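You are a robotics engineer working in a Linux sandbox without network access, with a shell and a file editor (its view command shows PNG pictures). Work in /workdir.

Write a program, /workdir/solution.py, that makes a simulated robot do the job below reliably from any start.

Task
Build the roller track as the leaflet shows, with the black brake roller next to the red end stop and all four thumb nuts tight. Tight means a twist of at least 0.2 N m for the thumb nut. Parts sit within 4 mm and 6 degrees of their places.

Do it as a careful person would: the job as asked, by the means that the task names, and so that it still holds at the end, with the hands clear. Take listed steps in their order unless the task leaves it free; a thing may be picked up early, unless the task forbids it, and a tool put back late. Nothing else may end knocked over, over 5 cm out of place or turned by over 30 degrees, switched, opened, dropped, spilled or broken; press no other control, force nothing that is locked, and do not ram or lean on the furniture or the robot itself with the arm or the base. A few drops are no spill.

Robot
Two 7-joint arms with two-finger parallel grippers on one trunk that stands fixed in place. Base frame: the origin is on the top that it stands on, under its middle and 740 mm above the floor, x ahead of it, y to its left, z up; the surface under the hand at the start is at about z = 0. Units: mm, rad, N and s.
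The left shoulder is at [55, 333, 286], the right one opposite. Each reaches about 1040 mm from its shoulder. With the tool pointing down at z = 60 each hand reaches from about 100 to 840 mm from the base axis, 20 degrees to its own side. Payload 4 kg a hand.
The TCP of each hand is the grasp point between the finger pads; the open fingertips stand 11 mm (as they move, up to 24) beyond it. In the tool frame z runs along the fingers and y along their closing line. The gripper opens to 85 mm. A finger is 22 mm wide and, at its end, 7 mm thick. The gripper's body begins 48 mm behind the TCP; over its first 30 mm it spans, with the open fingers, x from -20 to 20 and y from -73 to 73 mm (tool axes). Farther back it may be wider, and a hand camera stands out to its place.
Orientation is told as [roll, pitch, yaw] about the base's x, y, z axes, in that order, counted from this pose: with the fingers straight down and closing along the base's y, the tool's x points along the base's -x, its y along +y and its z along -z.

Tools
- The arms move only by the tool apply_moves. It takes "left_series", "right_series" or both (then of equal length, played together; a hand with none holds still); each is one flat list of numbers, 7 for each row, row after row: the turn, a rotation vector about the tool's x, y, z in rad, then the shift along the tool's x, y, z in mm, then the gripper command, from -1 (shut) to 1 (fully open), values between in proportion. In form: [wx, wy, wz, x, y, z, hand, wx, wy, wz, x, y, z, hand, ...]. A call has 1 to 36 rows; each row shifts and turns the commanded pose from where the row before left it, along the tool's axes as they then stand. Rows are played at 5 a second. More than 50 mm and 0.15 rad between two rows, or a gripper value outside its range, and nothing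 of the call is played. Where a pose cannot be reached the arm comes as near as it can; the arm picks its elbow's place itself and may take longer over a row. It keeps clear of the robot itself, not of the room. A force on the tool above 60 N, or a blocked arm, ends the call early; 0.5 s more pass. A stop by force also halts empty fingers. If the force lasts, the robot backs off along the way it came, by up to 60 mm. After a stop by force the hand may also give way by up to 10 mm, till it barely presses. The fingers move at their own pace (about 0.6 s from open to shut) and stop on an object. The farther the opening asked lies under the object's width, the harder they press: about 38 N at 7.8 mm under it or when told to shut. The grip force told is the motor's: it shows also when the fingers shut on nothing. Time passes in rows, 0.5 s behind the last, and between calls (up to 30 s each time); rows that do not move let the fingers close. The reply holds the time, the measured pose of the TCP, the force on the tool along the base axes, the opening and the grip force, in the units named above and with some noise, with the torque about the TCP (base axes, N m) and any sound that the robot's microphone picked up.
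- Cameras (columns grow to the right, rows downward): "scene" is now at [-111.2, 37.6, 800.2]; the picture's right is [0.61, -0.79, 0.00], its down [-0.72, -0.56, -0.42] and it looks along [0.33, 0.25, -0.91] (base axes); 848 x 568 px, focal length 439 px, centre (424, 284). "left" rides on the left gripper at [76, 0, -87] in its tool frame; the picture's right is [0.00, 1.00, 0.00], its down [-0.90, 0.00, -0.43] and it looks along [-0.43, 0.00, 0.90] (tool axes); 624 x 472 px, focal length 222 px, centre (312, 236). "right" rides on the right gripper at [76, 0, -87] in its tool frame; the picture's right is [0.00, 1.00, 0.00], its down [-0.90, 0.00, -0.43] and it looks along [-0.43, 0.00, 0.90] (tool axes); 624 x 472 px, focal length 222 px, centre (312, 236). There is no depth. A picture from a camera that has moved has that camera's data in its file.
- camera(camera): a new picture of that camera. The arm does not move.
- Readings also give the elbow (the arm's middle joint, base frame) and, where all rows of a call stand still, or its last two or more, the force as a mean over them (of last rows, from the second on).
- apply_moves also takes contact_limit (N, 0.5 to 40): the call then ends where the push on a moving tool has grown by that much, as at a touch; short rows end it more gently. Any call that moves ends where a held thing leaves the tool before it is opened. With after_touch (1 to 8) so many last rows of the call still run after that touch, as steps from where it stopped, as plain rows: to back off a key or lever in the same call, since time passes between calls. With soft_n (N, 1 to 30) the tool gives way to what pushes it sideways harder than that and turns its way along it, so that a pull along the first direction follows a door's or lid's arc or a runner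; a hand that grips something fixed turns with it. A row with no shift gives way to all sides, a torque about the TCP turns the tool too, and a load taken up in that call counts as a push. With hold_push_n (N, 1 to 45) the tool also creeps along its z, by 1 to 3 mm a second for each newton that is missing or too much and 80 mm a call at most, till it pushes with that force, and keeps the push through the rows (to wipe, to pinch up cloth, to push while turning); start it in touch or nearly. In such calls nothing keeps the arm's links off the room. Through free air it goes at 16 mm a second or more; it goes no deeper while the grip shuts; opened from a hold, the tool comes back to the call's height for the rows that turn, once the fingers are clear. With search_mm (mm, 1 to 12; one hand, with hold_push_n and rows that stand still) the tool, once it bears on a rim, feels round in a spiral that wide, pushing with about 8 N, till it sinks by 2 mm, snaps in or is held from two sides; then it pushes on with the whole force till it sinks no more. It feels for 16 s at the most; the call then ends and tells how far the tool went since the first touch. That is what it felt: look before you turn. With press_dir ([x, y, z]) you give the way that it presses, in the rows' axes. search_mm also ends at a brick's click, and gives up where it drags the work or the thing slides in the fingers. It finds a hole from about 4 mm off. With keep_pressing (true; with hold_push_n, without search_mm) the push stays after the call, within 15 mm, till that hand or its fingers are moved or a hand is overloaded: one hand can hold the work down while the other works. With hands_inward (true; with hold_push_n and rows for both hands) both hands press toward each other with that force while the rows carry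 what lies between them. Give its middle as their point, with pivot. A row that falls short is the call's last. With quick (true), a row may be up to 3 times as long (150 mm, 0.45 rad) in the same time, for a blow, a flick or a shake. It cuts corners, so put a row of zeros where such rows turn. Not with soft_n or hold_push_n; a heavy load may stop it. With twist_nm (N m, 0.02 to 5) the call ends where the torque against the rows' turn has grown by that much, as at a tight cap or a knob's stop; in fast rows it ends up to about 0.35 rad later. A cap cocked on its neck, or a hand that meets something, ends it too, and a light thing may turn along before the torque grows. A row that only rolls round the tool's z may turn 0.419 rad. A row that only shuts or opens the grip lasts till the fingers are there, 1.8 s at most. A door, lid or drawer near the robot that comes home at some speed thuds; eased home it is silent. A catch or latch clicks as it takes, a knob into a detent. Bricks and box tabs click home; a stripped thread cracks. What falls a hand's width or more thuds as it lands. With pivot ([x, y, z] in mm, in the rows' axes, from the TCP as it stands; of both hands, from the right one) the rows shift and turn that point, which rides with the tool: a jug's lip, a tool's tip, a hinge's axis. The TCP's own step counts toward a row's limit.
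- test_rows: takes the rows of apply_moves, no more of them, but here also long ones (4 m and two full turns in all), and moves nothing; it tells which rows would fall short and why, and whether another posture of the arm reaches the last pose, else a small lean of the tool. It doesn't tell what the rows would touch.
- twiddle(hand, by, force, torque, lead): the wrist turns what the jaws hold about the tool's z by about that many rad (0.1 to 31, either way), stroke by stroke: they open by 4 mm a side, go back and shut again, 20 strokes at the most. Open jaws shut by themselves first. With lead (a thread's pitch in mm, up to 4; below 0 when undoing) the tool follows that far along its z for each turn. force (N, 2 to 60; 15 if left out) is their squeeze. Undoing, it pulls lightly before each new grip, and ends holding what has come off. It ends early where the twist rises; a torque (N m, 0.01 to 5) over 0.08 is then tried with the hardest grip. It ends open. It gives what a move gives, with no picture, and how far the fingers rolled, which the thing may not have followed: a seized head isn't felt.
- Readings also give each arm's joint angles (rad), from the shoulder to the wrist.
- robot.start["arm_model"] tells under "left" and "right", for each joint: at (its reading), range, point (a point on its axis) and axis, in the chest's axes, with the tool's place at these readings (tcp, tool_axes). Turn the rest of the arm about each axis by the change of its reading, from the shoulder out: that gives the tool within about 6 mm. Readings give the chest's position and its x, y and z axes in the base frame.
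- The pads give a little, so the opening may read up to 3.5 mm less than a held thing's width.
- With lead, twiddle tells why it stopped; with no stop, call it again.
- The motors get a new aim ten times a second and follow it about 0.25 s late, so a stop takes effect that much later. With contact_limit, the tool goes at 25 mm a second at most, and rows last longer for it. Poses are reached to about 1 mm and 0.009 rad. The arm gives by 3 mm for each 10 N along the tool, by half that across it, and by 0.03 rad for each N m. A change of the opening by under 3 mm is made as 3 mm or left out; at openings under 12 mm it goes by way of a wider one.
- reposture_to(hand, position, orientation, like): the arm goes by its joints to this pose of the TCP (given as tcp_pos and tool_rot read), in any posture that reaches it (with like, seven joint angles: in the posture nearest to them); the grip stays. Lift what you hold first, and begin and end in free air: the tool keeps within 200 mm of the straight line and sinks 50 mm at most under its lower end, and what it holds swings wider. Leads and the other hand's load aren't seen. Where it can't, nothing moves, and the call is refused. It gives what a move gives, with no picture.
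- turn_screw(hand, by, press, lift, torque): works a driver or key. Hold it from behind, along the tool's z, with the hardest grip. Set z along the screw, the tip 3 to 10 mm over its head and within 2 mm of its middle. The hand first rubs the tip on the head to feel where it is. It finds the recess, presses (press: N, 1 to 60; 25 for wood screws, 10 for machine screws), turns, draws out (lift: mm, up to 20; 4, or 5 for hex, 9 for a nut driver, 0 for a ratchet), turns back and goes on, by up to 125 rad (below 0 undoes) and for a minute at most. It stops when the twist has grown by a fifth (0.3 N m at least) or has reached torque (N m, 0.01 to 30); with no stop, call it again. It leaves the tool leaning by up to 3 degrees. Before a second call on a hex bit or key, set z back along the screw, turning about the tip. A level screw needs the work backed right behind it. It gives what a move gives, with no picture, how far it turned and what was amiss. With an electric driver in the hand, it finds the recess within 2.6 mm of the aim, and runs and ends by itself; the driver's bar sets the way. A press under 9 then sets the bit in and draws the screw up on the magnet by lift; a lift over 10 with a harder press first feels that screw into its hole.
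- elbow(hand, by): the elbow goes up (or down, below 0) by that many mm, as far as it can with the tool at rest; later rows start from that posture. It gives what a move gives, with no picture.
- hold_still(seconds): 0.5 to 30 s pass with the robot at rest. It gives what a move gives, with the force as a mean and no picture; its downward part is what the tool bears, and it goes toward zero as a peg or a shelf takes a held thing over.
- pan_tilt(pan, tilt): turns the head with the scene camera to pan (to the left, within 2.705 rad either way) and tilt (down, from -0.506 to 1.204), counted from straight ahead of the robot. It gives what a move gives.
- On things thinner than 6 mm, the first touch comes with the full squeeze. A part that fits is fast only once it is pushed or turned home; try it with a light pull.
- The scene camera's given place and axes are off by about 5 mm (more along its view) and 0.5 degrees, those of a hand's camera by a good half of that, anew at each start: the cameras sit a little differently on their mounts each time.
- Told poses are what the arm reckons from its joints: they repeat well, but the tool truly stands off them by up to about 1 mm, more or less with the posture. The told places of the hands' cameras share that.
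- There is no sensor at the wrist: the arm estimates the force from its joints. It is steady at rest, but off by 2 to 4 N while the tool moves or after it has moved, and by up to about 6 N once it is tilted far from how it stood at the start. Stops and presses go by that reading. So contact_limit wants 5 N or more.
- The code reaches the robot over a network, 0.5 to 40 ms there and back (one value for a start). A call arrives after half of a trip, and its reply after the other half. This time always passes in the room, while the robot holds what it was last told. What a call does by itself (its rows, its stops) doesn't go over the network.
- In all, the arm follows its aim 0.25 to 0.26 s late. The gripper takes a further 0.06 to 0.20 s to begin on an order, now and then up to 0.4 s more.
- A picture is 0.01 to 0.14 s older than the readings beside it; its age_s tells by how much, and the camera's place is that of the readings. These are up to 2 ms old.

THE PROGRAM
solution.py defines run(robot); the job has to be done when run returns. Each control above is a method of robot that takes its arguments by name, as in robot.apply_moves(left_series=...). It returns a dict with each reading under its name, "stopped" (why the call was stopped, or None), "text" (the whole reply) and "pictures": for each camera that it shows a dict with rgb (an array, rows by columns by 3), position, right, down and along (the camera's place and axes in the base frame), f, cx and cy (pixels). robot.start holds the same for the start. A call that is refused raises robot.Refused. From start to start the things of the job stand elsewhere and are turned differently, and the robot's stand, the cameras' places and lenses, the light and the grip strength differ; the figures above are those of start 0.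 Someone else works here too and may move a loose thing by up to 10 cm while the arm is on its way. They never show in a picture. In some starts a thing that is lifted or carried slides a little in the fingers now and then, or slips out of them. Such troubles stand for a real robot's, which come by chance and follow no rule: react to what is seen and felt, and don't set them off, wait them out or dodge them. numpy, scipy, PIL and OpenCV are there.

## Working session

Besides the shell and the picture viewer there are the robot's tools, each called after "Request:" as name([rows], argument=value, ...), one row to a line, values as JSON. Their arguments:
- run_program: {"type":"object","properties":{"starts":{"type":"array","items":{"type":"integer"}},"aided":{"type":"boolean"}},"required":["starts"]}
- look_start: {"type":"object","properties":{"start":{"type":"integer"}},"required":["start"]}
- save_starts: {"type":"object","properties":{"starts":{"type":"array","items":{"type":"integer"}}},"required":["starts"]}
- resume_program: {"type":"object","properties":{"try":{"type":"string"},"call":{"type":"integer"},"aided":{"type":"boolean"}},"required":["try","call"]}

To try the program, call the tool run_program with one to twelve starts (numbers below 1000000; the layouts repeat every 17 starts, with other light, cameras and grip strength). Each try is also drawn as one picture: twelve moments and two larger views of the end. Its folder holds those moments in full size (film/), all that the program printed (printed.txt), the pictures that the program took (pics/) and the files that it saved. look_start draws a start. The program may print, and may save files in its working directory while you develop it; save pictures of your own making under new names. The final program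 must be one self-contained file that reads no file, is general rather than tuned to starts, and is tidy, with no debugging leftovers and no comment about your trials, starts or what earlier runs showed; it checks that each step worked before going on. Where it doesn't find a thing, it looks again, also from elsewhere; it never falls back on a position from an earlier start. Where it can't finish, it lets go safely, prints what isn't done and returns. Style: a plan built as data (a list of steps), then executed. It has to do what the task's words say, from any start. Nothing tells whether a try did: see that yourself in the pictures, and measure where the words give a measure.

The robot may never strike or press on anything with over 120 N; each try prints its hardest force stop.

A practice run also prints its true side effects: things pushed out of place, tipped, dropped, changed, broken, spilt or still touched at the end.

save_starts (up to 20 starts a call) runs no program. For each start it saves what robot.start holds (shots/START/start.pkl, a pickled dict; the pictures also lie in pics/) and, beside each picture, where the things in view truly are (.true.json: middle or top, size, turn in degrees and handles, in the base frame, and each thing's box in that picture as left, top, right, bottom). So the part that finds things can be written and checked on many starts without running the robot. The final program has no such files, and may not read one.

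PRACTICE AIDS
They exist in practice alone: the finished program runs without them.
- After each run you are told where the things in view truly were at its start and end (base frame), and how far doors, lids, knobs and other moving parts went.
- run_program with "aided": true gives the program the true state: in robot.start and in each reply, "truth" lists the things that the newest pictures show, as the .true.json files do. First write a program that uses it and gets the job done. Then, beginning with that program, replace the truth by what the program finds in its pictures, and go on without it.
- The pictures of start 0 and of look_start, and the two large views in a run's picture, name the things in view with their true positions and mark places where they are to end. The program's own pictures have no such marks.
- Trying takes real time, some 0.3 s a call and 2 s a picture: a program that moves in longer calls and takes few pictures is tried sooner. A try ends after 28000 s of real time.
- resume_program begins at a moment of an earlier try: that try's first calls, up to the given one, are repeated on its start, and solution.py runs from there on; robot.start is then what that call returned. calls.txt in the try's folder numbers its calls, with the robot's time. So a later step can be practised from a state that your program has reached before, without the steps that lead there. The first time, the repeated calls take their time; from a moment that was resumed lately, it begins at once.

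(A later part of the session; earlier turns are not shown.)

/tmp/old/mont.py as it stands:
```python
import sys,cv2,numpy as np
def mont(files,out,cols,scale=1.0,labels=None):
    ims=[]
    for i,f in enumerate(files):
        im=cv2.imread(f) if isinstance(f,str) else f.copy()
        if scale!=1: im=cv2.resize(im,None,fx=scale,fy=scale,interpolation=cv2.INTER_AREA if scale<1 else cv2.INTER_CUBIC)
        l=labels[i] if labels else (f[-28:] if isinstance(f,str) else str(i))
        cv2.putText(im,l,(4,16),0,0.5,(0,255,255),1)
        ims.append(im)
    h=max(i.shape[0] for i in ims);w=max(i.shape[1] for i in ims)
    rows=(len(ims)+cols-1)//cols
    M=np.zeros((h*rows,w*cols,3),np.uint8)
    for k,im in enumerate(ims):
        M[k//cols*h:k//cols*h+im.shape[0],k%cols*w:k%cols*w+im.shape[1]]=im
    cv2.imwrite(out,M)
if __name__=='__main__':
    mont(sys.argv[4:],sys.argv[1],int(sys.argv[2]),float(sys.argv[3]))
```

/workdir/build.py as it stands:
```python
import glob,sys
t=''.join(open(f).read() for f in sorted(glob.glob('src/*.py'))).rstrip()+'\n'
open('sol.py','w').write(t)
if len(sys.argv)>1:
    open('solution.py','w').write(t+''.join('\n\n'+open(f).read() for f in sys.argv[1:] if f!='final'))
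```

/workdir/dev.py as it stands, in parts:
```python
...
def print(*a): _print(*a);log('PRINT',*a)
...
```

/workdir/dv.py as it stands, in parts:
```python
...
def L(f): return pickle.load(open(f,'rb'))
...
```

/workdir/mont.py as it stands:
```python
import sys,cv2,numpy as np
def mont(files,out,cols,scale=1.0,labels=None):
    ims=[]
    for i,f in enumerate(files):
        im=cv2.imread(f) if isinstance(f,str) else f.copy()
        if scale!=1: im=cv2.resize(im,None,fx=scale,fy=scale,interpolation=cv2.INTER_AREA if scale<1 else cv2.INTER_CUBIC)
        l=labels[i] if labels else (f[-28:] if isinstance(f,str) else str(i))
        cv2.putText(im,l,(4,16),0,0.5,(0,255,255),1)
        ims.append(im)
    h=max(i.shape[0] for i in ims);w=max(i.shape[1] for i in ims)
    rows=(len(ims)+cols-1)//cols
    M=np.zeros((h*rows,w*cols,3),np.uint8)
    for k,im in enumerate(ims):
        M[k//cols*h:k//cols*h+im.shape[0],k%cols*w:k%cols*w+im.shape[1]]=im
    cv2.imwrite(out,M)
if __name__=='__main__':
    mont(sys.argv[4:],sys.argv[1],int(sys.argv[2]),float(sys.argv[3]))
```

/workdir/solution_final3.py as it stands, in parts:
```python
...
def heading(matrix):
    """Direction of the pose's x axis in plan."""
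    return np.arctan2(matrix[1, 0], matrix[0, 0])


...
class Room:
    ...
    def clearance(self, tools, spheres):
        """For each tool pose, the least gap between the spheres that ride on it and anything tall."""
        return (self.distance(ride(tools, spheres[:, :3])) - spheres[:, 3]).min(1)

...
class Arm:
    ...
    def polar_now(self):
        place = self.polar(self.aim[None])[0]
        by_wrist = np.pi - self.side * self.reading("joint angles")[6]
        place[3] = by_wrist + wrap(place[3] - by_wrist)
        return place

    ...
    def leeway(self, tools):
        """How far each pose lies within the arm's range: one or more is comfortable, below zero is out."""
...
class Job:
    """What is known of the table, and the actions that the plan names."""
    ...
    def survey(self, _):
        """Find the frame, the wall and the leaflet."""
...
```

Request:
run_program(starts=[1041,1042,1043,1044,1045,1046,1047,1048])

```text
start 1041: the program ran to its end; ended at 873 s after 511 calls; force stops 0; side effects: none; picture: runs/068_start1041/film.png
truly, at the start (base frame, mm): track roller middle [383.0, 825.0, 22.0], turned 75.0 degrees; track roller middle [372.0, 784.0, 22.0], turned 75.0 degrees; track roller middle [350.0, 701.0, 22.0], turned 75.0 degrees; track roller middle [339.0, 659.0, 22.0], turned 75.0 degrees; brake roller middle [362.0, 747.0, 22.0], turned 75.0 degrees; end stop middle [425.0, 29.0, 26.0], turned -71.0 degrees; guide rail middle [299.0, 215.0, 16.0], turned 175.0 degrees; guide rail middle [353.0, 132.0, 16.0], turned -176.0 degrees; thumb nut middle [87.0, 140.0, 8.0], turned -157.0 degrees; thumb nut middle [143.0, 128.0, 8.0], turned 90.0 degrees; thumb nut middle [239.0, 21.0, 8.0], turned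 146.0 degrees; thumb nut middle [297.0, 15.0, 8.0], turned 113.0 degrees; roller rest middle [362.0, 745.0, 6.0], turned -105.0 degrees; network card middle [380.0, -100.0, 26.0], turned -90.0 degrees; roll guide middle [285.0, -75.0, 27.0], turned -90.0 degrees; roll guide middle [285.0, -125.0, 27.0], turned -90.0 degrees
truly, at the end (base frame, mm): track roller middle [305.0, 395.0, 30.0], turned 90.0 degrees; track roller middle [306.0, 445.0, 30.0], turned 90.0 degrees; track roller middle [305.0, 495.0, 30.0], turned 90.0 degrees; track roller middle [305.0, 545.0, 30.0], turned 90.0 degrees; brake roller middle [306.0, 345.0, 30.0], turned -90.0 degrees; end stop middle [305.0, 305.0, 40.0], turned -90.0 degrees; guide rail middle [236.0, 420.0, 56.0], turned -90.0 degrees; guide rail middle [373.0, 421.0, 56.0], turned -90.0 degrees; thumb nut middle [373.0, 268.0, 56.0], turned 119.0 degrees; thumb nut middle [237.0, 268.0, 56.0], turned 75.0 degrees; thumb nut middle [373.0, 572.0, 56.0], turned 113.0 degrees; thumb nut middle [237.0, 572.0, 56.0], turned -169.0 degrees; spare printer cover middle [375.0, -695.0, 32.0], turned -90.0 degrees; battery pack middle [225.0, -730.0, 28.0], turned -90.0 degrees; bearing clip middle [215.0, -670.0, 9.0], turned -90.0 degrees; bearing clip middle [215.0, -615.0, 9.0], turned -90.0 degrees
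The track is built.

start 1042: the program ran to its end; ended at 969 s after 539 calls; force stops 0; side effects: none; picture: runs/068_start1042/film.png
truly, at the start (base frame, mm): track roller middle [143.0, 811.0, 22.0], turned 127.0 degrees; track roller middle [169.0, 776.0, 22.0], turned 127.0 degrees; track roller middle [220.0, 707.0, 22.0], turned 127.0 degrees; track roller middle [246.0, 673.0, 22.0], turned 127.0 degrees; brake roller middle [191.0, 746.0, 22.0], turned 127.0 degrees; end stop middle [338.0, 37.0, 26.0], turned -172.0 degrees; guide rail middle [328.0, 205.0, 16.0], turned -1.0 degrees; guide rail middle [307.0, 152.0, 16.0], turned -1.0 degrees; thumb nut middle [98.0, 63.0, 8.0], turned -175.0 degrees; thumb nut middle [168.0, 86.0, 8.0], turned -2.0 degrees; thumb nut middle [286.0, 53.0, 8.0], turned 86.0 degrees; thumb nut middle [288.0, 5.0, 8.0], turned 84.0 degrees; network card middle [330.0, -100.0, 26.0], turned -90.0 degrees; roll guide middle [235.0, -75.0, 27.0], turned -90.0 degrees; roller rest middle [193.0, 744.0, 6.0], turned -53.0 degrees; roll guide middle [235.0, -125.0, 27.0], turned -90.0 degrees
truly, at the end (base frame, mm): track roller middle [255.0, 395.0, 30.0], turned 90.0 degrees; track roller middle [254.0, 446.0, 30.0], turned 90.0 degrees; track roller middle [255.0, 496.0, 30.0], turned 90.0 degrees; track roller middle [256.0, 546.0, 30.0], turned 90.0 degrees; brake roller middle [254.0, 346.0, 30.0], turned 90.0 degrees; end stop middle [254.0, 305.0, 40.0], turned -90.0 degrees; guide rail middle [186.0, 420.0, 56.0], turned 90.0 degrees; guide rail middle [323.0, 421.0, 56.0], turned 90.0 degrees; thumb nut middle [323.0, 268.0, 56.0], turned 86.0 degrees; thumb nut middle [187.0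, 268.0, 56.0], turned -73.0 degrees; thumb nut middle [323.0, 572.0, 56.0], turned 63.0 degrees; thumb nut middle [187.0, 572.0, 56.0], turned 149.0 degrees; spare printer cover middle [325.0, -695.0, 32.0], turned -90.0 degrees; battery pack middle [175.0, -730.0, 28.0], turned -90.0 degrees; bearing clip middle [165.0, -670.0, 9.0], turned -90.0 degrees; bearing clip middle [165.0, -615.0, 9.0], turned -90.0 degrees
The track is built.

start 1043: the program ran to its end; ended at 1024 s after 561 calls; force stops 0; side effects: none; picture: runs/068_start1043/film.png
truly, at the start (base frame, mm): track roller middle [240.0, 901.0, 22.0], turned 81.0 degrees; track roller middle [233.0, 859.0, 22.0], turned 81.0 degrees; track roller middle [220.0, 774.0, 22.0], turned 81.0 degrees; track roller middle [213.0, 731.0, 22.0], turned 81.0 degrees; brake roller middle [227.0, 822.0, 22.0], turned 81.0 degrees; end stop middle [384.0, 104.0, 26.0], turned 79.0 degrees; guide rail middle [408.0, 255.0, 16.0], turned 0.0 degrees; guide rail middle [438.0, 205.0, 16.0], turned -2.0 degrees; thumb nut middle [74.0, 159.0, 8.0], turned 175.0 degrees; thumb nut middle [185.0, 48.0, 8.0], turned 174.0 degrees; thumb nut middle [131.0, 236.0, 8.0], turned 111.0 degrees; thumb nut middle [244.0, 84.0, 8.0], turned 75.0 degrees; network card middle [380.0, -50.0, 26.0], turned -90.0 degrees; roll guide middle [285.0, -25.0, 27.0], turned -90.0 degrees; roll guide middle [285.0, -75.0, 27.0], turned -90.0 degrees; roller rest middle [227.0, 819.0, 6.0], turned -99.0 degrees
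truly, at the end (base frame, mm): track roller middle [305.0, 446.0, 30.0], turned 90.0 degrees; track roller middle [304.0, 496.0, 30.0], turned 90.0 degrees; track roller middle [305.0, 546.0, 30.0], turned 90.0 degrees; track roller middle [305.0, 596.0, 30.0], turned 90.0 degrees; brake roller middle [304.0, 396.0, 30.0], turned 90.0 degrees; end stop middle [304.0, 355.0, 40.0], turned 90.0 degrees; guide rail middle [373.0, 470.0, 56.0], turned -90.0 degrees; guide rail middle [236.0, 470.0, 56.0], turned 90.0 degrees; thumb nut middle [237.0, 318.0, 56.0], turned 133.0 degrees; thumb nut middle [373.0, 318.0, 56.0], turned -162.0 degrees; thumb nut middle [373.0, 622.0, 56.0], turned 113.0 degrees; thumb nut middle [237.0, 622.0, 56.0], turned 118.0 degrees; spare printer cover middle [375.0, -645.0, 32.0], turned -90.0 degrees; battery pack middle [225.0, -680.0, 28.0], turned -90.0 degrees; bearing clip middle [215.0, -620.0, 9.0], turned -90.0 degrees; bearing clip middle [215.0, -565.0, 9.0], turned -90.0 degrees
The track is built.

start 1044: the program ran to its end; ended at 1040 s after 592 calls; force stops 0; side effects: none; picture: runs/068_start1044/film.png
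truly, at the start (base frame, mm): track roller middle [284.0, 596.0, 22.0], turned 92.0 degrees; track roller middle [285.0, 553.0, 22.0], turned 92.0 degrees; track roller middle [288.0, 467.0, 22.0], turned 92.0 degrees; track roller middle [289.0, 424.0, 22.0], turned 92.0 degrees; brake roller middle [286.0, 515.0, 22.0], turned 92.0 degrees; end stop middle [558.0, -95.0, 26.0], turned -76.0 degrees; guide rail middle [281.0, -41.0, 16.0], turned 1.0 degrees; guide rail middle [247.0, -94.0, 16.0], turned -4.0 degrees; thumb nut middle [129.0, -149.0, 8.0], turned 2.0 degrees; thumb nut middle [132.0, -249.0, 8.0], turned 163.0 degrees; thumb nut middle [368.0, -198.0, 8.0], turned 29.0 degrees; thumb nut middle [295.0, -201.0, 8.0], turned 23.0 degrees; leaflet middle [564.0, 217.0, 133.0], turned -77.0 degrees; roller rest middle [286.0, 512.0, 6.0], turned -88.0 degrees; yellow route label middle [266.0, 856.0, 75.0], turned -90.0 degrees
truly, at the end (base frame, mm): track roller middle [304.0, 196.0, 30.0], turned 90.0 degrees; track roller middle [304.0, 146.0, 30.0], turned 90.0 degrees; track roller middle [305.0, 245.0, 30.0], turned 90.0 degrees; track roller middle [305.0, 296.0, 30.0], turned 90.0 degrees; brake roller middle [305.0, 95.0, 30.0], turned 90.0 degrees; end stop middle [306.0, 55.0, 40.0], turned -90.0 degrees; guide rail middle [238.0, 170.0, 56.0], turned -90.0 degrees; guide rail middle [374.0, 170.0, 56.0], turned -90.0 degrees; thumb nut middle [373.0, 322.0, 56.0], turned 35.0 degrees; thumb nut middle [237.0, 18.0, 56.0], turned 77.0 degrees; thumb nut middle [237.0, 322.0, 56.0], turned -23.0 degrees; thumb nut middle [373.0, 18.0, 56.0], turned -36.0 degrees; yellow route label middle [266.0, 856.0, 75.0], turned -90.0 degrees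; spare printer base middle [301.0, -720.0, 28.0], turned -90.0 degrees; purple route label middle [266.0, 917.0, 75.0], turned -90.0 degrees; narrow label roll middle [405.0, -505.0, 37.0], turned 0.0 degrees
fit guide rail 1: the guide rail is not in its seat
fit thumb nut 2: the fingers did not get the thumb nut
The track is built.

start 1045: the program ran to its end; ended at 955 s after 522 calls; force stops 0; side effects: none; picture: runs/068_start1045/film.png
truly, at the start (base frame, mm): track roller middle [188.0, 692.0, 22.0], turned 114.0 degrees; track roller middle [205.0, 653.0, 22.0], turned 114.0 degrees; track roller middle [240.0, 574.0, 22.0], turned 114.0 degrees; track roller middle [258.0, 535.0, 22.0], turned 114.0 degrees; brake roller middle [221.0, 618.0, 22.0], turned 114.0 degrees; end stop middle [437.0, -86.0, 26.0], turned 124.0 degrees; guide rail middle [241.0, 51.0, 16.0], turned 2.0 degrees; guide rail middle [335.0, 4.0, 16.0], turned 1.0 degrees; thumb nut middle [185.0, -52.0, 8.0], turned 153.0 degrees; thumb nut middle [108.0, -159.0, 8.0], turned 177.0 degrees; thumb nut middle [291.0, -52.0, 8.0], turned -5.0 degrees; thumb nut middle [283.0, -147.0, 8.0], turned 90.0 degrees; roller rest middle [222.0, 616.0, 6.0], turned -66.0 degrees; yellow route label middle [266.0, 956.0, 75.0], turned -90.0 degrees; roll guide middle [285.0, -225.0, 27.0], turned -90.0 degrees; network card middle [380.0, -250.0, 26.0], turned -90.0 degrees
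truly, at the end (base frame, mm): track roller middle [305.0, 296.0, 30.0], turned 90.0 degrees; track roller middle [305.0, 246.0, 30.0], turned 90.0 degrees; track roller middle [305.0, 395.0, 30.0], turned 90.0 degrees; track roller middle [304.0, 346.0, 30.0], turned 90.0 degrees; brake roller middle [304.0, 195.0, 30.0], turned 90.0 degrees; end stop middle [305.0, 155.0, 40.0], turned 90.0 degrees; guide rail middle [238.0, 271.0, 56.0], turned -90.0 degrees; guide rail middle [373.0, 271.0, 56.0], turned 90.0 degrees; thumb nut middle [237.0, 118.0, 56.0], turned 76.0 degrees; thumb nut middle [373.0, 118.0, 56.0], turned -169.0 degrees; thumb nut middle [237.0, 422.0, 56.0], turned 7.0 degrees; thumb nut middle [373.0, 422.0, 56.0], turned 83.0 degrees; spare printer base middle [301.0, -620.0, 28.0], turned -90.0 degrees; bearing clip middle [215.0, -765.0, 9.0], turned -90.0 degrees; spare printer cover middle [375.0, -845.0, 32.0], turned -90.0 degrees; bearing clip middle [215.0, -820.0, 9.0], turned -90.0 degrees
The track is built.

start 1046: the program ran to its end; ended at 1035 s after 584 calls; force stops 0; side effects: none; picture: runs/068_start1046/film.png
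truly, at the start (base frame, mm): track roller middle [176.0, 461.0, 22.0], turned 108.0 degrees; track roller middle [190.0, 420.0, 22.0], turned 108.0 degrees; track roller middle [216.0, 338.0, 22.0], turned 108.0 degrees; track roller middle [230.0, 297.0, 22.0], turned 108.0 degrees; brake roller middle [201.0, 384.0, 22.0], turned 108.0 degrees; end stop middle [415.0, -238.0, 26.0], turned -95.0 degrees; guide rail middle [101.0, -152.0, 16.0], turned 178.0 degrees; guide rail middle [340.0, -197.0, 16.0], turned 0.0 degrees; thumb nut middle [147.0, -256.0, 8.0], turned 91.0 degrees; thumb nut middle [288.0, -331.0, 8.0], turned 54.0 degrees; thumb nut middle [282.0, -253.0, 8.0], turned 60.0 degrees; thumb nut middle [500.0, -306.0, 8.0], turned -158.0 degrees; leaflet middle [548.0, 77.0, 133.0], turned -77.0 degrees; roller rest middle [202.0, 382.0, 6.0], turned -72.0 degrees
truly, at the end (base frame, mm): track roller middle [305.0, 95.0, 30.0], turned 90.0 degrees; track roller middle [306.0, 46.0, 30.0], turned 90.0 degrees; track roller middle [306.0, 146.0, 30.0], turned 90.0 degrees; track roller middle [304.0, 195.0, 30.0], turned 90.0 degrees; brake roller middle [305.0, -5.0, 30.0], turned 90.0 degrees; end stop middle [304.0, -45.0, 40.0], turned -90.0 degrees; guide rail middle [238.0, 69.0, 56.0], turned 90.0 degrees; guide rail middle [374.0, 69.0, 56.0], turned -90.0 degrees; thumb nut middle [373.0, -82.0, 56.0], turned 86.0 degrees; thumb nut middle [373.0, 222.0, 56.0], turned 142.0 degrees; thumb nut middle [237.0, 222.0, 56.0], turned -35.0 degrees; thumb nut middle [237.0, -82.0, 56.0], turned 130.0 degrees; yellow route label middle [266.0, 756.0, 75.0], turned -90.0 degrees; purple route label middle [266.0, 817.0, 75.0], turned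 -90.0 degrees; narrow label roll middle [405.0, -605.0, 37.0], turned 0.0 degrees; print head middle [305.0, -605.0, 19.0], turned -90.0 degrees
fit guide rail 1: the guide rail did not go into its seat
The track is built.

start 1047: the program ran to its end; ended at 888 s after 513 calls; force stops 0; side effects: none; picture: runs/068_start1047/film.png
truly, at the start (base frame, mm): track roller middle [342.0, 493.0, 22.0], turned 65.0 degrees; track roller middle [324.0, 454.0, 22.0], turned 65.0 degrees; track roller middle [287.0, 376.0, 22.0], turned 65.0 degrees; track roller middle [269.0, 337.0, 22.0], turned 65.0 degrees; brake roller middle [308.0, 420.0, 22.0], turned 65.0 degrees; end stop middle [396.0, -285.0, 26.0], turned -56.0 degrees; guide rail middle [340.0, -145.0, 16.0], turned 0.0 degrees; guide rail middle [340.0, -197.0, 16.0], turned 0.0 degrees; thumb nut middle [124.0, -137.0, 8.0], turned 79.0 degrees; thumb nut middle [162.0, -331.0, 8.0], turned 64.0 degrees; thumb nut middle [255.0, -263.0, 8.0], turned 118.0 degrees; thumb nut middle [472.0, -405.0, 8.0], turned -88.0 degrees; roller rest middle [306.0, 418.0, 6.0], turned -115.0 degrees; leaflet middle [560.0, 98.0, 133.0], turned -91.0 degrees
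truly, at the end (base frame, mm): track roller middle [305.0, 196.0, 30.0], turned 90.0 degrees; track roller middle [305.0, 146.0, 30.0], turned 90.0 degrees; track roller middle [305.0, 45.0, 30.0], turned 90.0 degrees; track roller middle [306.0, 96.0, 30.0], turned 90.0 degrees; brake roller middle [305.0, -5.0, 30.0], turned 90.0 degrees; end stop middle [305.0, -44.0, 40.0], turned -90.0 degrees; guide rail middle [237.0, 71.0, 56.0], turned -90.0 degrees; guide rail middle [373.0, 71.0, 56.0], turned 90.0 degrees; thumb nut middle [373.0, 222.0, 56.0], turned 105.0 degrees; thumb nut middle [373.0, -82.0, 56.0], turned 66.0 degrees; thumb nut middle [237.0, 222.0, 56.0], turned -18.0 degrees; thumb nut middle [237.0, -82.0, 56.0], turned -51.0 degrees; narrow label roll middle [405.0, -605.0, 37.0], turned 0.0 degrees; print head middle [305.0, -605.0, 19.0], turned -90.0 degrees; platen roller middle [229.0, -602.0, 17.0], turned 0.0 degrees; spare printer base middle [301.0, -820.0, 28.0], turned -90.0 degrees
The track is built.

start 1048: the program ran to its end; ended at 25 s after 17 calls; force stops 0; side effects: none; picture: runs/068_start1048/film.png
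truly, at the start (base frame, mm): track roller middle [382.0, 505.0, 22.0], turned 80.0 degrees; track roller middle [375.0, 463.0, 22.0], turned 80.0 degrees; track roller middle [360.0, 378.0, 22.0], turned 80.0 degrees; track roller middle [353.0, 336.0, 22.0], turned 80.0 degrees; brake roller middle [368.0, 426.0, 22.0], turned 80.0 degrees; end stop middle [393.0, -277.0, 26.0], turned -87.0 degrees; guide rail middle [345.0, -145.0, 16.0], turned -5.0 degrees; guide rail middle [379.0, -211.0, 16.0], turned 2.0 degrees; thumb nut middle [63.0, -101.0, 8.0], turned -158.0 degrees; thumb nut middle [71.0, -208.0, 8.0], turned -167.0 degrees; thumb nut middle [157.0, -234.0, 8.0], turned 103.0 degrees; thumb nut middle [185.0, -290.0, 8.0], turned -103.0 degrees; roller rest middle [368.0, 423.0, 6.0], turned -100.0 degrees; leaflet middle [592.0, 201.0, 133.0], turned -88.0 degrees
truly, at the end (base frame, mm): track roller middle [382.0, 505.0, 22.0], turned 80.0 degrees; track roller middle [375.0, 463.0, 22.0], turned 80.0 degrees; track roller middle [360.0, 378.0, 22.0], turned 80.0 degrees; track roller middle [353.0, 336.0, 22.0], turned 80.0 degrees; brake roller middle [368.0, 426.0, 22.0], turned 80.0 degrees; end stop middle [393.0, -277.0, 26.0], turned -87.0 degrees; guide rail middle [345.0, -145.0, 16.0], turned -5.0 degrees; guide rail middle [379.0, -211.0, 16.0], turned 2.0 degrees; thumb nut middle [63.0, -101.0, 8.0], turned -158.0 degrees; thumb nut middle [71.0, -208.0, 8.0], turned -167.0 degrees; thumb nut middle [157.0, -234.0, 8.0], turned 103.0 degrees; thumb nut middle [185.0, -290.0, 8.0], turned -103.0 degrees; roller rest middle [368.0, 423.0, 6.0], turned -100.0 degrees; leaflet middle [592.0, 201.0, 133.0], turned -88.0 degrees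; narrow label roll middle [405.0, -605.0, 37.0], turned 0.0 degrees; print head middle [305.0, -605.0, 19.0], turned -90.0 degrees
measure the frame: no clear way for the arm
measure the frame: no clear way for the arm
measure the frame: no clear way for the arm
measure the frame: no clear way for the arm
measure the frame: no clear way for the arm
measure the frame: no clear way for the arm
Not done: measure the frame; fit track roller 1; fit track roller 2; fit track roller 3; fit track roller 4; fit the brake roller; fit the end stop; fit guide rail 1; fit guide rail 2; fit thumb nut 1; tighten thumb nut 1; fit thumb nut 2; tighten thumb nut 2; fit thumb nut 3; tighten thumb nut 3; fit thumb nut 4; tighten thumb nut 4; check the track
```

View /workdir/runs/068_start1048/film.png

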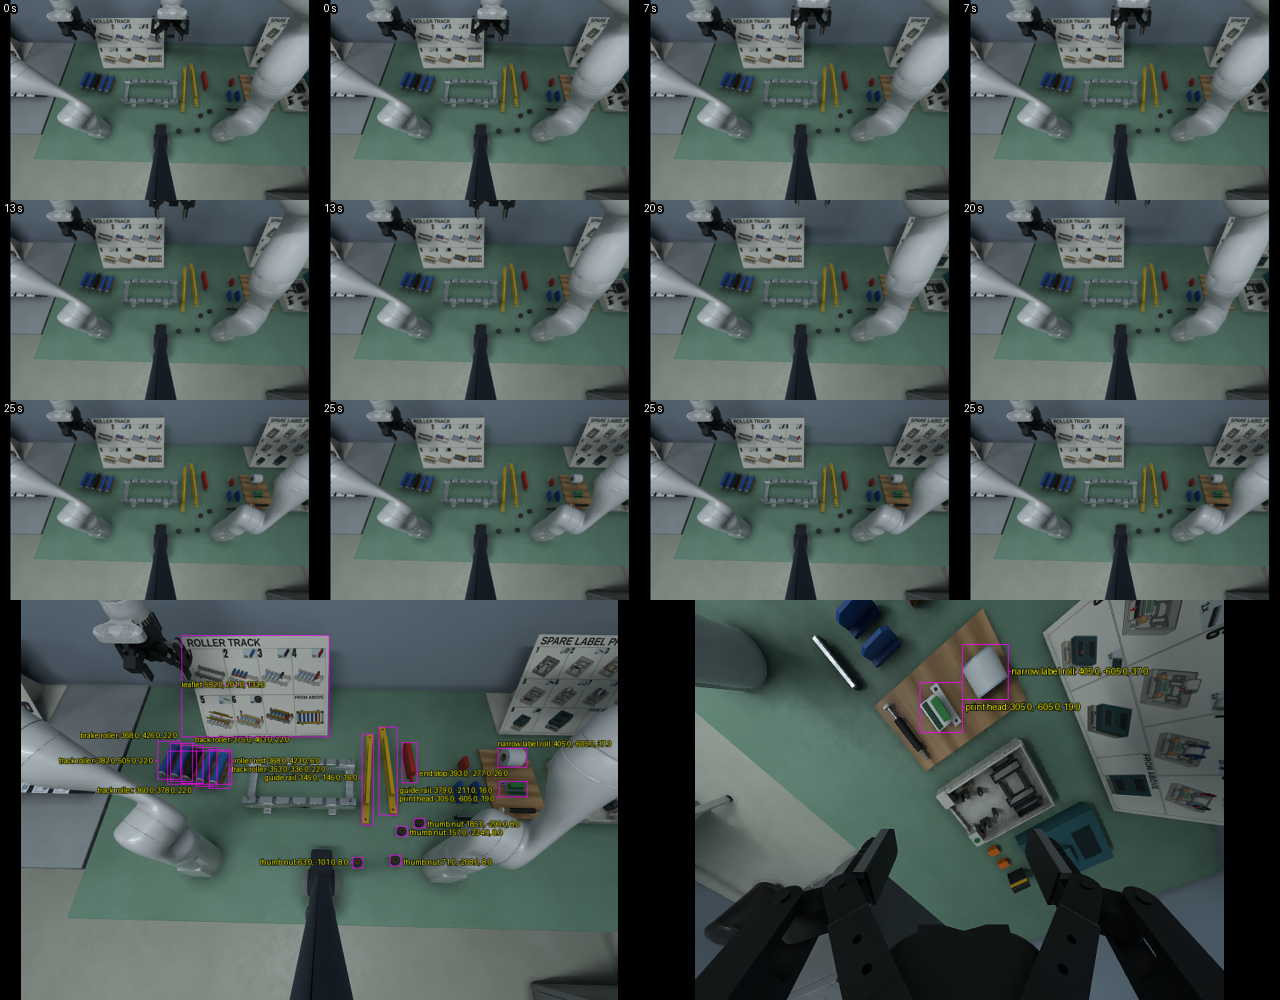

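```bash
cd /workdir && cat runs/068_start1048/calls.txt | cut -c1-220; ls runs/068_start1048 runs/068_start1048/pics; cat src/45_room.py
```

```text
1 3.3 s apply_moves
2 4.2 s apply_moves
3 4.2 s camera
4 6.5 s apply_moves
5 7.5 s apply_moves
6 7.5 s camera
7 9.9 s apply_moves
8 10.8 s apply_moves
9 10.8 s camera
10 13.5 s apply_moves
11 14.4 s apply_moves
12 14.4 s camera
13 16.8 s apply_moves
14 17.5 s apply_moves
15 19.9 s apply_moves
16 20.7 s apply_moves
17 25.0 s apply_moves
runs/068_start1048:
calls.txt
film
film.png
pics
printed.txt
solution.py

runs/068_start1048/pics:
000_left.json
000_left.png
000_right.json
000_right.png
000_scene.json
000_scene.png
003_right.json
003_right.png
007_right.json
007_right.png
010_right.json
010_right.png
014_right.json
014_right.png
# ---------------------------------------------------------------- what stands in the way

LEAFLET_TOP = 265.0


def outside(*gaps):
    """Distance from a block, given the gaps to its faces; below zero within it."""
    return np.linalg.norm(np.maximum(gaps, 0), axis=0) + np.minimum(np.max(gaps, 0), 0)


class Room:
    """Tall things that hands and loads keep clear of, and the cells where the mat is bare."""

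    def __init__(self, shoulders):
        self.posts = np.array([[*shoulder[:2], 52.0] for shoulder in shoulders] + [[10.0, 0.0, 55.0]])
        self.wall = self.leaflet = None    # the x of each points away from the robot
        self.bare = np.zeros(TABLE.points.shape[:2], np.float32)

    def note(self, view):
        """Mat that a view shows is bare; right under a hand's camera, what is not mat is taken."""
        mat = TABLE.show(view, view.mat, 0)
        if view.tool is not None:
            eye = view.camera[:3, 3]
            below = np.linalg.norm(TABLE.points[..., :2] - eye[:2], axis=2) < 0.75 * eye[2]
            self.bare[below & (TABLE.show(view, np.ones(view.shape, np.float32), 0) > 0.99)] = 0
        self.bare = np.maximum(self.bare, mat)

    def find_wall(self, frame):
        """The wall runs along the frame, at the far edge of the mat."""
        back = heading(frame) + np.pi / 2
        if np.cos(back) < 0:
            back = wrap(back + np.pi)
        depth = apply(inverse(flat_pose(0, 0, 0, back)), TABLE.points[self.bare > 0.8])[:, 0]
        wall = flat_pose(0, 0, 0, back) @ flat_pose(np.percentile(depth, 99.7), 0, 0)
        self.wall = wall @ flat_pose(0, apply(inverse(wall), frame[:3, 3])[1], 0)

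    def to_wall(self, points):
        return -apply(inverse(self.wall), points)[..., 0]

    def distance(self, points):
        """To the nearest tall thing. Beside this workplace, the whole strip along the wall counts as tall."""
        gaps = [np.hypot(points[..., 0] - x, points[..., 1] - y) - radius for x, y, radius in self.posts]
        x, y, z = np.moveaxis(apply(inverse(self.wall), points), -1, 0)
        gaps += [-x, outside(-x - 315, 650 - np.abs(y), z - LEAFLET_TOP)]
        x, y, z = np.moveaxis(apply(inverse(self.leaflet), points), -1, 0)
        section = np.maximum(0.342 * z + 0.94 * (np.abs(x - 96) - 96), z - LEAFLET_TOP)
        return np.min(gaps + [outside(section, np.abs(y) - 210)], 0)

    def clearance(self, tools, spheres):
        """For each tool pose, the least gap between the spheres that ride on it and anything tall."""
        return (self.distance(ride(tools, spheres[:, :3])) - spheres[:, 3]).min(1)

    def is_bare(self, points):
        return TABLE.values(self.bare, points) > 0.4

    def overhang(self, tool):
        """How much of a leaning hand's body would be low over something."""
        centres = apply(tool, BODY[:, :3])
        low = centres[centres[:, 2] - BODY[:, 3] < 85]
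        return (~self.is_bare(low[:, None] + rod(35, 0, 0, 2)[:32:4])).sum() / 8
```

Request:
save_starts(starts=[1048])

```text
shots/1048: start.pkl, pics/000_scene.true.json, pics/000_right.true.json, pics/000_left.true.json
```

```bash
cd /workdir && cat src/50_arm.py
```

```text
# ---------------------------------------------------------------- arms

def between(a, b, step=40.0, angle=0.13):
    """Poses along the straight way from a to b, without a."""
    spin = turn_vector(a[:3, :3].T @ b[:3, :3])
    shift = b[:3, 3] - a[:3, 3]
    count = int(max(1, np.ceil(np.linalg.norm(shift) / step), np.ceil(np.linalg.norm(spin) / angle)))
    return [pose(a[:3, 3] + shift * k / count, a[:3, :3] @ turn(spin * k / count)) for k in range(1, count + 1)]


def row_count(a, b):
    """How many rows lead from one polar place to another; see Arm.polar."""
    radius, bearing, z, spin, roll, pitch = np.moveaxis(b - a, -1, 0)
    shift = np.sqrt(radius ** 2 + (bearing * np.maximum(a[..., 0], b[..., 0])) ** 2 + z ** 2)
    return np.maximum(shift / 45, np.sqrt((bearing + spin) ** 2 + roll ** 2 + pitch ** 2) / 0.135)


def polar_line(a, b, density=1.0):
    return np.linspace(a, b, int(np.ceil(row_count(a, b) * density + 1e-6)) + 1)[1:]


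class Arm:
    """One arm: its commanded pose, its readings and its camera."""

    def __init__(self, robot, name, readings):
        self.robot, self.name, self.readings = robot, name, readings
        self.side = 1 if name == "left" else -1
        axis = np.array([*robot.start["arm_model"][name]["point"][0][:2], 0.0])
        self.shoulder = axis + robot.start["chest position"]
        self.aim, self.opening, self.mount = self.tool, 85.0, MOUNT
        self.first_view = View(robot.start["pictures"][name], self.reading("tcp_pos"), self.width)
        self.load = None      # (part, its pose in the tool's axes)
        self.parked = False

    def reading(self, key):
        return self.readings[f"{self.name}_{key}"]

    @property
    def tool(self):
        rotation = Rotation.from_euler("xyz", self.reading("tool_rot")).as_matrix()
        return pose(self.reading("tcp_pos"), rotation @ TOOL_DOWN)

    @property
    def width(self):
        return self.reading("width")

    @property
    def spheres(self):
        if self.load is None:
            return hand_spheres(self.opening)
        return loaded_spheres(*self.load)

    @property
    def is_wound_up(self):
        """Whether a joint is near its end, or the shoulder has flipped over."""
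        joints = self.reading("joint angles")
        return np.abs(joints)[[0, 2, 4]].max() > 2.3 or joints[1] < -0.1

    def holds(self, part):
        return abs(self.width - part.held_width) < 3.5 and self.reading("finger_force") > 8

    def series(self, poses, start, openings=None):
        rows = []
        for goal, opening in zip(poses, openings or [self.opening] * len(poses)):
            step = inverse(start) @ goal
            rows += [*turn_vector(step[:3, :3]), *step[:3, 3], np.clip(opening / 42.5 - 1, -1, 1)]
            start = goal
        return {f"{self.name}_series": [float(value) for value in rows]}

    def play(self, poses, openings=None, **options):
        """Pass through the poses, one a row. Returns why the arm stopped early, if it did."""
        for first in range(0, len(poses), 36):
            rows = slice(first, first + 36)
            series = self.series(poses[rows], self.aim, openings and openings[rows])
            self.readings.update(self.robot.apply_moves(**series, **options))
            self.aim, last = self.tool, poses[rows][-1]
            if self.readings["stopped"]:
                return self.readings["stopped"]
            if "out of reach" in self.readings["text"]:
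                if np.linalg.norm((self.aim - last)[:3, 3]) > 15 or angle_between(self.aim, last) > 0.1:
                    return "out of reach"
            elif "hold_push_n" not in options:
                self.aim = last
        return None

    def follow(self, poses):
        """Move through free air."""
        stopped = self.play(poses)
        if stopped:
            raise Trouble(stopped)

    def line(self, goal, step=30.0):
        self.follow(between(self.aim, goal, step))

    def ease(self, goal):
        """Move gently, until the hand meets something."""
        return self.play(between(self.aim, goal, 5.0), contact_limit=12)

    def lower(self, z):
        return self.ease(raised(self.aim, z - self.tool[2, 3]))

    def is_caught(self):
        """Pull the load up gently, to feel whether something holds it."""
        return bool(self.ease(raised(self.aim, 12)))

    def sink(self, z):
        """Lower the load to a height. Returns whether it met a rim; then it presses and feels round for the way in."""
        self.lower(z - 2)
        met_rim = self.tool[2, 3] > z + 3
        for search in ({}, {"search_mm": 4}):
            if self.tool[2, 3] > z + 3 and self.holds(self.load[0]):
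                self.press([self.aim] * 4, **search)
        return met_rim

    def press(self, poses, **options):
        self.play(poses, hold_push_n=8, press_dir=(-self.aim[2, :3]).tolist(), **options)

    def jiggle(self):
        """Press a long load down and sway it a little, so that neither end stays hung up."""
        sways = [(0, 0), (2, 0), (0, 0.012), (-2, 0), (0, -0.012), (0, 0)]
        self.press([self.aim @ flat_pose(0, shift, 0, yaw) for shift, yaw in sways for _ in range(2)])

    def reach_down(self, z):
        """Lower the open fingers to a height. Where they wedge beside a neighbour, they spread to make room."""
        for _ in range(3):
            self.lower(z)
            if self.tool[2, 3] < z + 3:
                return
            self.play([self.aim] * 2, [self.opening + 6, self.opening])
        raise Trouble("the fingers came down on something")

    def grip(self, opening):
        self.opening = opening
        self.play([self.aim])

    def settle(self, goal, near, points=((-20, 0, 20), (20, 0, 20))):
        """Go to a pose in free air until points that ride on the tool are near enough in plan."""
        self.line(goal)
        for attempt in range(7):
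            off = np.linalg.norm((apply(self.tool, points) - apply(goal, points))[:, :2], axis=1).max()
            if off < near * (1 + attempt / 6):
                return
            target = self.aim @ inverse(self.tool) @ goal    # the joints only answer to steps of some size
            self.follow(between(self.aim, target @ nudge([0, 0, -3, 0.015, 0.015, 0.025])) + [target] * 2)
        if off > 3:
            raise Trouble("the hand did not come to its place")

    def look(self):
        picture = self.robot.camera(camera=self.name)["pictures"][self.name]
        return View(picture, self.reading("tcp_pos"), self.width, self.mount)

    def sees(self, tools, points):
        """For each tool pose, the share of the points that the hand's camera would show."""
        view = self.first_view
        local = ride(np.linalg.inv(tools @ self.mount), points)
        return view.sample(view.free, view.project(local, np.eye(4))).mean(1)

    # Around its shoulder the hand is placed by radius, bearing, height, yaw from the bearing, and two tilts.
    def polar(self, tools):
        x, y = (tools[:, :2, 3] - self.shoulder[:2]).T
        bearing, yaw = np.arctan2(y, x), tool_yaw(tools)
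        tilt = turn_vector(Rotation.from_rotvec(np.outer(-yaw, UP)).as_matrix() @ tools[:, :3, :3] @ TOOL_DOWN)
        return np.column_stack([np.hypot(x, y), bearing, tools[:, 2, 3], (yaw - bearing) % (2 * np.pi), tilt[:, :2]])

    def polar_now(self):
        place = self.polar(self.aim[None])[0]
        by_wrist = np.pi - self.side * self.reading("joint angles")[6]
        place[3] = by_wrist + wrap(place[3] - by_wrist)
        return place

    def from_polar(self, places):
        radius, bearing, z, spin, roll, pitch = np.asarray(places, float).T
        rotation = Rotation.from_rotvec(np.outer(bearing + spin, UP)) \
            * Rotation.from_rotvec(np.column_stack([roll, pitch, 0 * z]))
        tools = np.tile(np.eye(4), (len(z), 1, 1))
        tools[:, :3, :3] = rotation.as_matrix() @ TOOL_DOWN
        tools[:, :2, 3] = self.shoulder[:2] + np.column_stack([np.cos(bearing), np.sin(bearing)]) * radius[:, None]
        tools[:, 2, 3] = z
        return tools

    def unwind(self):
        """Bring the joints back to their usual posture, high over the table."""
        self.play(between(self.aim, raised(self.aim, max(0, 380 - self.aim[2, 3]))))
        bearing = self.polar_now()[1]
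        tool = self.from_polar([[380, bearing, 400, np.pi, 0, 0]])[0]
        self.readings.update(self.robot.reposture_to(
            hand=self.name, position=tool[:3, 3].tolist(), orientation=[0.0, 0.0, float(tool_yaw(tool))],
            like=[float(-self.side * bearing), 0.3, 0.0, 1.3, 0.0, 1.5, 0.0]))
        self.aim = self.tool

    def leeway(self, tools):
        """How far each pose lies within the arm's range: one or more is comfortable, below zero is out."""
        wrist = tools[:, :3, 3] - WRIST * tools[:, :3, 2] - self.shoulder
        to_other_arm = np.hypot(wrist[:, 0], wrist[:, 1] + 2 * self.shoulder[1])
        reach, bearing = np.linalg.norm(wrist, axis=1), np.arctan2(wrist[:, 1], wrist[:, 0])
        spin = (tool_yaw(tools) - bearing) % (2 * np.pi)
        upright = np.arctan2(np.hypot(*wrist[:, :2].T), wrist[:, 2]) - np.arccos(np.minimum(
            (UPPER_ARM ** 2 + reach ** 2 - FOREARM ** 2) / (2 * UPPER_ARM * reach), 1))
        return np.min([np.maximum(upright / 0.2, 0.1), (reach - 256) / 60, (724 - reach) / 60,
                       (np.hypot(*wrist[:, :2].T) - 160) / 60, (to_other_arm - 175) / 70,
                       (np.pi - 0.2 - np.abs(spin - np.pi)) / 0.6, (2.7 - np.abs(bearing)) / 0.3], 0)

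    def can_pass(self, poses, later=False):
        """Ask the robot whether the hand can go through these poses; later, the other arm will be elsewhere."""
        places = np.vstack([self.polar_now(), self.polar(np.array(poses))])
        way = np.vstack([polar_line(a, b, 0.3) for a, b in zip(places, places[1:])])[:36]
        try:
            text = self.robot.test_rows(**self.series(self.from_polar(way), self.aim))["text"]
        except self.robot.Refused:
            return True
        return "fall short" not in text or later and "the other arm" in text


class Wrench:
    """A hand that turns a nut clockwise, stroke by stroke, within a range of yaws."""

    def __init__(self, arm, centre, lean, low, high):
        self.arm, self.centre, self.lean = arm, centre, lean
        self.low, self.span, self.middle = low, high - low, (low + high) / 2
        self.yaw = np.clip(self.middle + wrap(tool_yaw(arm.aim) - self.middle), low, high)

    def tool(self, yaw):
        return flat_pose(*self.centre, yaw) @ NUT.grip(0, self.lean)

    def roll(self, start, end, fast=True):
        step = 0.4 if fast and not self.lean else 0.14
        return [self.tool(yaw) for yaw in np.linspace(start, end, int(abs(end - start) / step) + 2)]

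    def put_on(self, nut):
        self.centre = np.array([*nut[:2, 3], self.centre[2]])
        self.arm.settle(raised(self.tool(self.yaw), 24), 1.0)
        self.arm.reach_down(self.tool(self.yaw)[2, 3])
        self.arm.aim = self.arm.tool

    def take_hold(self, angle):
        """Open, turn back far enough for a stroke of up to that angle, and shut. Returns where the stroke ends."""
        arm, angle = self.arm, min(angle, self.span)
        start = self.yaw if self.yaw - self.low > min(angle, 1.5) else self.middle + angle / 2
        back = self.roll(self.yaw, start)
        arm.opening = NUT.opening
        arm.follow([arm.aim] + between(arm.aim, back[0]) + back[1:])
        if apart(arm.tool, back[-1]) > 6:
            raise Trouble("the fingers caught on something")
        arm.aim = arm.tool    # letting go shifts the hand a little, so each grip starts from the measured pose
        onto = between(arm.aim, back[-1])
        stopped = arm.play(onto + onto[-1:], [NUT.opening] * len(onto) + [0])
        if stopped or not arm.holds(NUT):
            raise Trouble(stopped or "the fingers did not get the nut")
        arm.opening, self.yaw = 0, start
        return max(self.low, start - angle)

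    def turn(self, angle):
        """One stroke of up to that angle. Returns how far the fingers went."""
        end = self.take_hold(angle)
        self.arm.follow(self.roll(self.yaw, end)[1:])
        angle, self.yaw = self.yaw - end, end
        return angle

    def meets_resistance(self):
        """Whether the nut resists with nearly all the twist that the pads can give. The wrist errs, so strokes vote."""
        stops = misses = 0
        while stops < 3 and misses < 2:
            end = self.take_hold(1.2)
            twist = max(0.2, 0.05 + 0.009 * self.arm.reading("finger_force"))
            stopped = self.arm.play(self.roll(self.yaw, end, fast=False)[1:], twist_nm=twist)
            if stopped and "torque grew" not in stopped:
                raise Trouble(stopped)
            self.yaw = end + wrap(tool_yaw(self.arm.tool) - end)
            stops, misses = stops + bool(stopped), misses + (not stopped)
        return misses < 2


# ---------------------------------------------------------------- ways and grips

def loaded_spheres(part, hold):
    load = np.column_stack([apply(hold, part.spheres[:, :3]), part.spheres[:, 3]])
    return np.vstack([hand_spheres(part.held_width), load])


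def effort(arm, room, tools, spheres):
    """Cost of each pose: zero where it is easy, infinite where it is out of reach or touches something tall."""
    leeway, gap = arm.leeway(tools), room.clearance(tools, spheres)
    gap[(ride(tools, BODY[:, :3])[..., 2] - BODY[:, 3]).min(1) < 12] = 0    # it would come too near the table
    cost = ramp(leeway, 1, 0) ** 2 + 2 * ramp(gap, 40, 0) ** 2
    return np.where((leeway > 0) & (gap > 4), cost, np.inf)


def over_frame(arm, frame, places):
    """For each pair of polar places, the share of the way between them that leads over the frame or close by it."""
    over = 0.0
    for share in np.linspace(0.05, 0.95, 10):
        radius, bearing = np.moveaxis(places[:, None, :2] * (1 - share) + places[:, :2] * share, -1, 0)
        points = arm.shoulder + radius[..., None] * np.stack([np.cos(bearing), np.sin(bearing), 0 * bearing], -1)
        x, y, _ = np.moveaxis(np.abs(apply(inverse(frame), points)), -1, 0)
        over += ramp(outside(x - BAR_END, y - BAR_Y - 10), 70, 10) / 10
    return over


def route(arm, room, frame, start, goal):
    """Poses along a short, low way between two polar places that keeps clear of everything tall.

    A nut goes round the frame where it can: it would be hard to get out from between the rollers."""
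    with_nut = arm.load is not None and arm.load[0] is NUT
    ends, spheres = np.array([start, goal]), arm.spheres
    gaps, leeway = room.clearance(arm.from_polar(ends), spheres), arm.leeway(arm.from_polar(ends)).min()

    def allowed(places, margin):
        tools = arm.from_polar(places)
        needed = np.minimum((gaps + 6 * row_count(places[:, None], ends)).min(1), margin) - 2
        return (room.clearance(tools, spheres) > needed) & (arm.leeway(tools) > min(leeway, 0) - 0.05)

    random = np.random.default_rng(0)
    for count, margin in ((400, 30), (800, 30), (400, 12)) if with_nut else ((0, 30), (80, 30), (400, 30), (400, 12)):
        shares = random.random((count, 6))
        shares[::4] = shares[::4, :1].round()    # some stay by an end, to lead out of a tight spot
        vias = start + shares * (goal - start) + random.normal(size=(count, 6)) * [80, 0.25, 0, 0.6, 0, 0]
        vias[::3, 0] = random.uniform(165, 300, len(vias[::3]))
        vias[:, 2] += random.exponential(count / 4, count) * (random.random(count) < 0.5)
        vias = vias[(np.abs(vias[:, 3] - np.pi) < np.pi) & (vias[:, 2] < 430)]
        nodes = np.vstack([ends, vias[allowed(vias, margin)]]) if count else ends
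        extra_height = (nodes[:, None, 2] + nodes[:, 2] - ends[:, 2].sum()).clip(0)
        costs = row_count(nodes[:, None], nodes) + 1.5 + extra_height / 60
        if with_nut:
            costs += 6 * row_count(nodes[:, None], nodes) * over_frame(arm, frame, nodes) + extra_height / 3
        clear = set()
        for _ in range(4 * count + 1):
            lengths, after = dijkstra(costs, indices=1, return_predecessors=True)
            if np.isinf(lengths[0]):
                break
            legs = [(0, after[0])]
            while legs[-1][1] != 1:
                legs.append((legs[-1][1], after[legs[-1][1]]))
            for i, j in set(legs) - clear:
                if allowed(polar_line(nodes[i], nodes[j], 2), margin).all():
                    clear.add((i, j))
                else:
                    costs[i, j] = costs[j, i] = np.inf
            if clear.issuperset(legs):
                return list(arm.from_polar(np.vstack([polar_line(nodes[i], nodes[j]) for i, j in legs])))
    raise Trouble("no clear way for the arm")
```

```bash
cd /workdir && ls shots | tr '\n' ' '; python3 build.py; V=1 python3 mock.py 1048; cat dv.py | head -40; nproc
```

```text
0 1 10 102 103 104 1048 105 106 107 108 109 11 110 111 112 113 114 115 116 117 118 119 12 120 121 122 123 124 125 126 127 128 129 13 130 131 132 133 134 135 136 137 138 139 14 140 141 142 143 144 145 146 147 148 149 15 150 151 152 153 154 155 156 157 158 159 16 160 161 2 3 4 5 6 7 8 9 from sol import *
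import pickle,json,time,glob
from mont import mont
np.set_printoptions(precision=2,suppress=True,linewidth=200)
def L(f): return pickle.load(open(f,'rb'))
def LV(f,h,mount=MOUNT):
    c=L(f);return View(c,c['st'][h+'_tcp_pos'],c['st'][h+'_width'],mount)
def draw(v,things,box=None,s=2,grip=False,pts=()):
    im=cv2.resize(np.ascontiguousarray(v.rgb[...,::-1]).astype(np.uint8),None,fx=s,fy=s,interpolation=cv2.INTER_CUBIC)
    for solids,P in things:
        p,n=outline(v,solids,P,v.free,2.5)
        if len(p):
            for q in v.project(apply(P,p)): cv2.circle(im,tuple(np.round((q+.5)*s-.5).astype(int)),0 if s<4 else 1,(255,0,255),-1)
    for q in pts: cv2.circle(im,tuple(np.round((np.array(q)+.5)*s-.5).astype(int)),1,(0,255,255),-1)
    if grip:
        c,_=cv2.findContours(cv2.resize(v.free,None,fx=s,fy=s,interpolation=0).astype(np.uint8),cv2.RETR_LIST,cv2.CHAIN_APPROX_NONE);cv2.drawContours(im,c,-1,(0,0,255),1)
    if box: im=im[box[1]*s:box[3]*s,box[0]*s:box[2]*s]
    return im
def p6(T): return np.r_[T[:3,3],1000*turn_vector(T[:3,:3])]
import os
def pics(run):
    run=glob.glob(f'runs/{run:03d}_*')[0] if isinstance(run,int) else run
    ks=sorted(glob.glob(run+'/c[0-9]*.pkl'));ps=sorted((p for p in glob.glob(run+'/pics/*.png') if not os.path.basename(p).startswith('000_')),key=lambda p:int(os.path.basename(p).split('_')[0]))
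    return {int(os.path.basename(k)[1:5]):(k,p) for k,p in zip(ks,ps[len(ps)-len(ks):])}
def RV(run,n,mounts=None):
    k,p=pics(run)[n];c=L(k);c['rgb']=cv2.imread(p)[...,::-1];h=c['cam']
    if h=='scene': v=View(c)
    else: v=View(c,c['st'][h+'_tcp_pos'],c['st'][h+'_width'],mounts[h] if mounts else c.get('mount',MOUNT))
    v.c=c;return v
def RUN(r,s): return f'runs/{r:03d}_start{s}'
PARTS={p.name:p for p in (ROLLER,BRAKE,STOP,RAIL,NUT)}
def TP(v,part):
    return [flat_pose(*x['centre'],np.radians(x['yaw'])+(np.pi/2 if part in(ROLLER,BRAKE,STOP) else 0)) for x in (v.c['truth'] or []) if x['name']==part.name]
def save(name,ims,cols=2):
    h=max(i.shape[0] for i in ims);w=max(i.shape[1] for i in ims);rows=-(-len(ims)//cols)
    o=np.zeros((rows*h,cols*w,3),np.uint8)
    for k,i in enumerate(ims):
        if i.ndim==2: i=np.repeat((np.clip(i,0,1)*255).astype(np.uint8)[...,None],3,2)
        o[k//cols*h:k//cols*h+i.shape[0],k%cols*w:k%cols*w+i.shape[1]]=i
    cv2.imwrite('v/'+name+'.png',o)
2Traceback (most recent call last):
  File "/workdir/mock.py", line 55, in <module>
    print(n,' '.join(o) if os.environ.get('V') else [x for x in o if 'NONE' in x or 'TROU' in x or 'relay' in x],' '.join(f'{k}{v}' for k,v in r.ex.items()),f'| rows {r.rows} gap {r.gap:.0f} top {r.top:.0f} high {r.high:.0f} {time.time()-t0:.0f}s',flush=True)
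                                                                                                                                                                                                                     ^^^^^^
AttributeError: 'Mock' object has no attribute 'high'
```

```bash
cd /workdir && cat > t40.py <<'E'
from dv import *
import sys
class R:
    class Refused(Exception): pass
    def __init__(s,n): s.start=L(f'shots/{n}/start.pkl')
ns=list(map(int,sys.argv[1:])) or sorted(map(int,os.listdir('shots')))
out={}
for n in ns:
    r=R(n);J=Job(r)
    try: J.survey(None)
    except Trouble as e: print(n,'TROUBLE',e);continue
    o=[]
    for a in J.arms:
        t=a.aim[None];g=J.room.clearance(t,a.spheres)[0]
        o.append(f'{a.name[0]} {a.aim[:3,3].round()} gap {g:.0f} lee {a.leeway(t)[0]:.2f} spin {a.polar_now()[3]:.2f}')
    print(n,n%17,' | '.join(o),'leaf',J.room.leaflet[:2,3].round(),f'{heading(J.room.leaflet):.2f}','wall',J.room.wall[:2,3].round(),f'{heading(J.room.wall):.2f}',flush=True)
    out[n]=(J.room.wall,J.room.leaflet,J.frame)
if len(ns)>5: pickle.dump(out,open('surveys.pkl','wb'))
E
python3 t40.py 1048 11 113 130 147; python3 -c "
import pickle
s=pickle.load(open('shots/1048/start.pkl','rb'))
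for k,v in s.items():
    if k not in('pictures','arm_model','text'): print(k,v)
"
```

```text
1048 11 l [448. 386. 299.] gap 129 lee -0.10 spin -0.14 | r [375. -26. 366.] gap 203 lee 0.95 spin 5.52 leaf [496. 200.] 0.03 wall [728.  76.] 0.00
11 11 l [421. 480. 318.] gap 161 lee 0.33 spin 5.89 | r [376. -18. 352.] gap 203 lee 0.97 spin 5.50 leaf [496. 204.] 0.03 wall [724.  80.] 0.00
113 11 l [489. 393. 346.] gap 108 lee -0.09 spin 6.14 | r [376.  -4. 269.] gap 197 lee 1.00 spin 5.48 leaf [496. 200.] 0.03 wall [728.  72.] 0.00
130 11 l [425. 461. 273.] gap 141 lee 0.25 spin 5.94 | r [376.  -8. 320.] gap 203 lee 0.99 spin 5.49 leaf [496. 196.] 0.03 wall [732.  76.] 0.00
147 11 l [358. 288. 368.] gap 142 lee -0.11 spin 0.14 | r [376.  11. 341.] gap 203 lee 1.04 spin 5.46 leaf [492. 200.] 0.03 wall [740.  72.] 0.00
stopped None
time_s 0.0
left_tcp_pos [447.9, 386.3, 298.6]
left_tool_rot [0.0, -0.002, 0.002]
left_contact_force [0.0, 0.0, 0.0]
left_torque [0.0, 0.0, 0.0]
left_width 85.3
left_finger_force 0.0
left_joint angles [2.054, -0.794, 1.389, 1.669, 0.78, 1.63, 2.461]
left_elbow [206.9, 586.9, 585.0]
right_tcp_pos [375.2, -26.0, 366.3]
right_tool_rot [0.0, 0.0, 0.0]
right_contact_force [0.0, 0.0, 0.0]
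right_torque [0.0, 0.0, 0.0]
right_width 85.3
right_finger_force 0.2
right_joint angles [0.782, 0.298, 0.026, 1.311, -0.007, 1.532, 2.384]
right_elbow [152.0, -247.0, 688.0]
chest position [-0.1, -0.0, 285.9]
chest axes [[1.0, 0.0, 0.0], [0.0, 1.0, 0.0], [0.0, 0.0, 1.0]]
head pan, tilt [0.028, 1.152]
```

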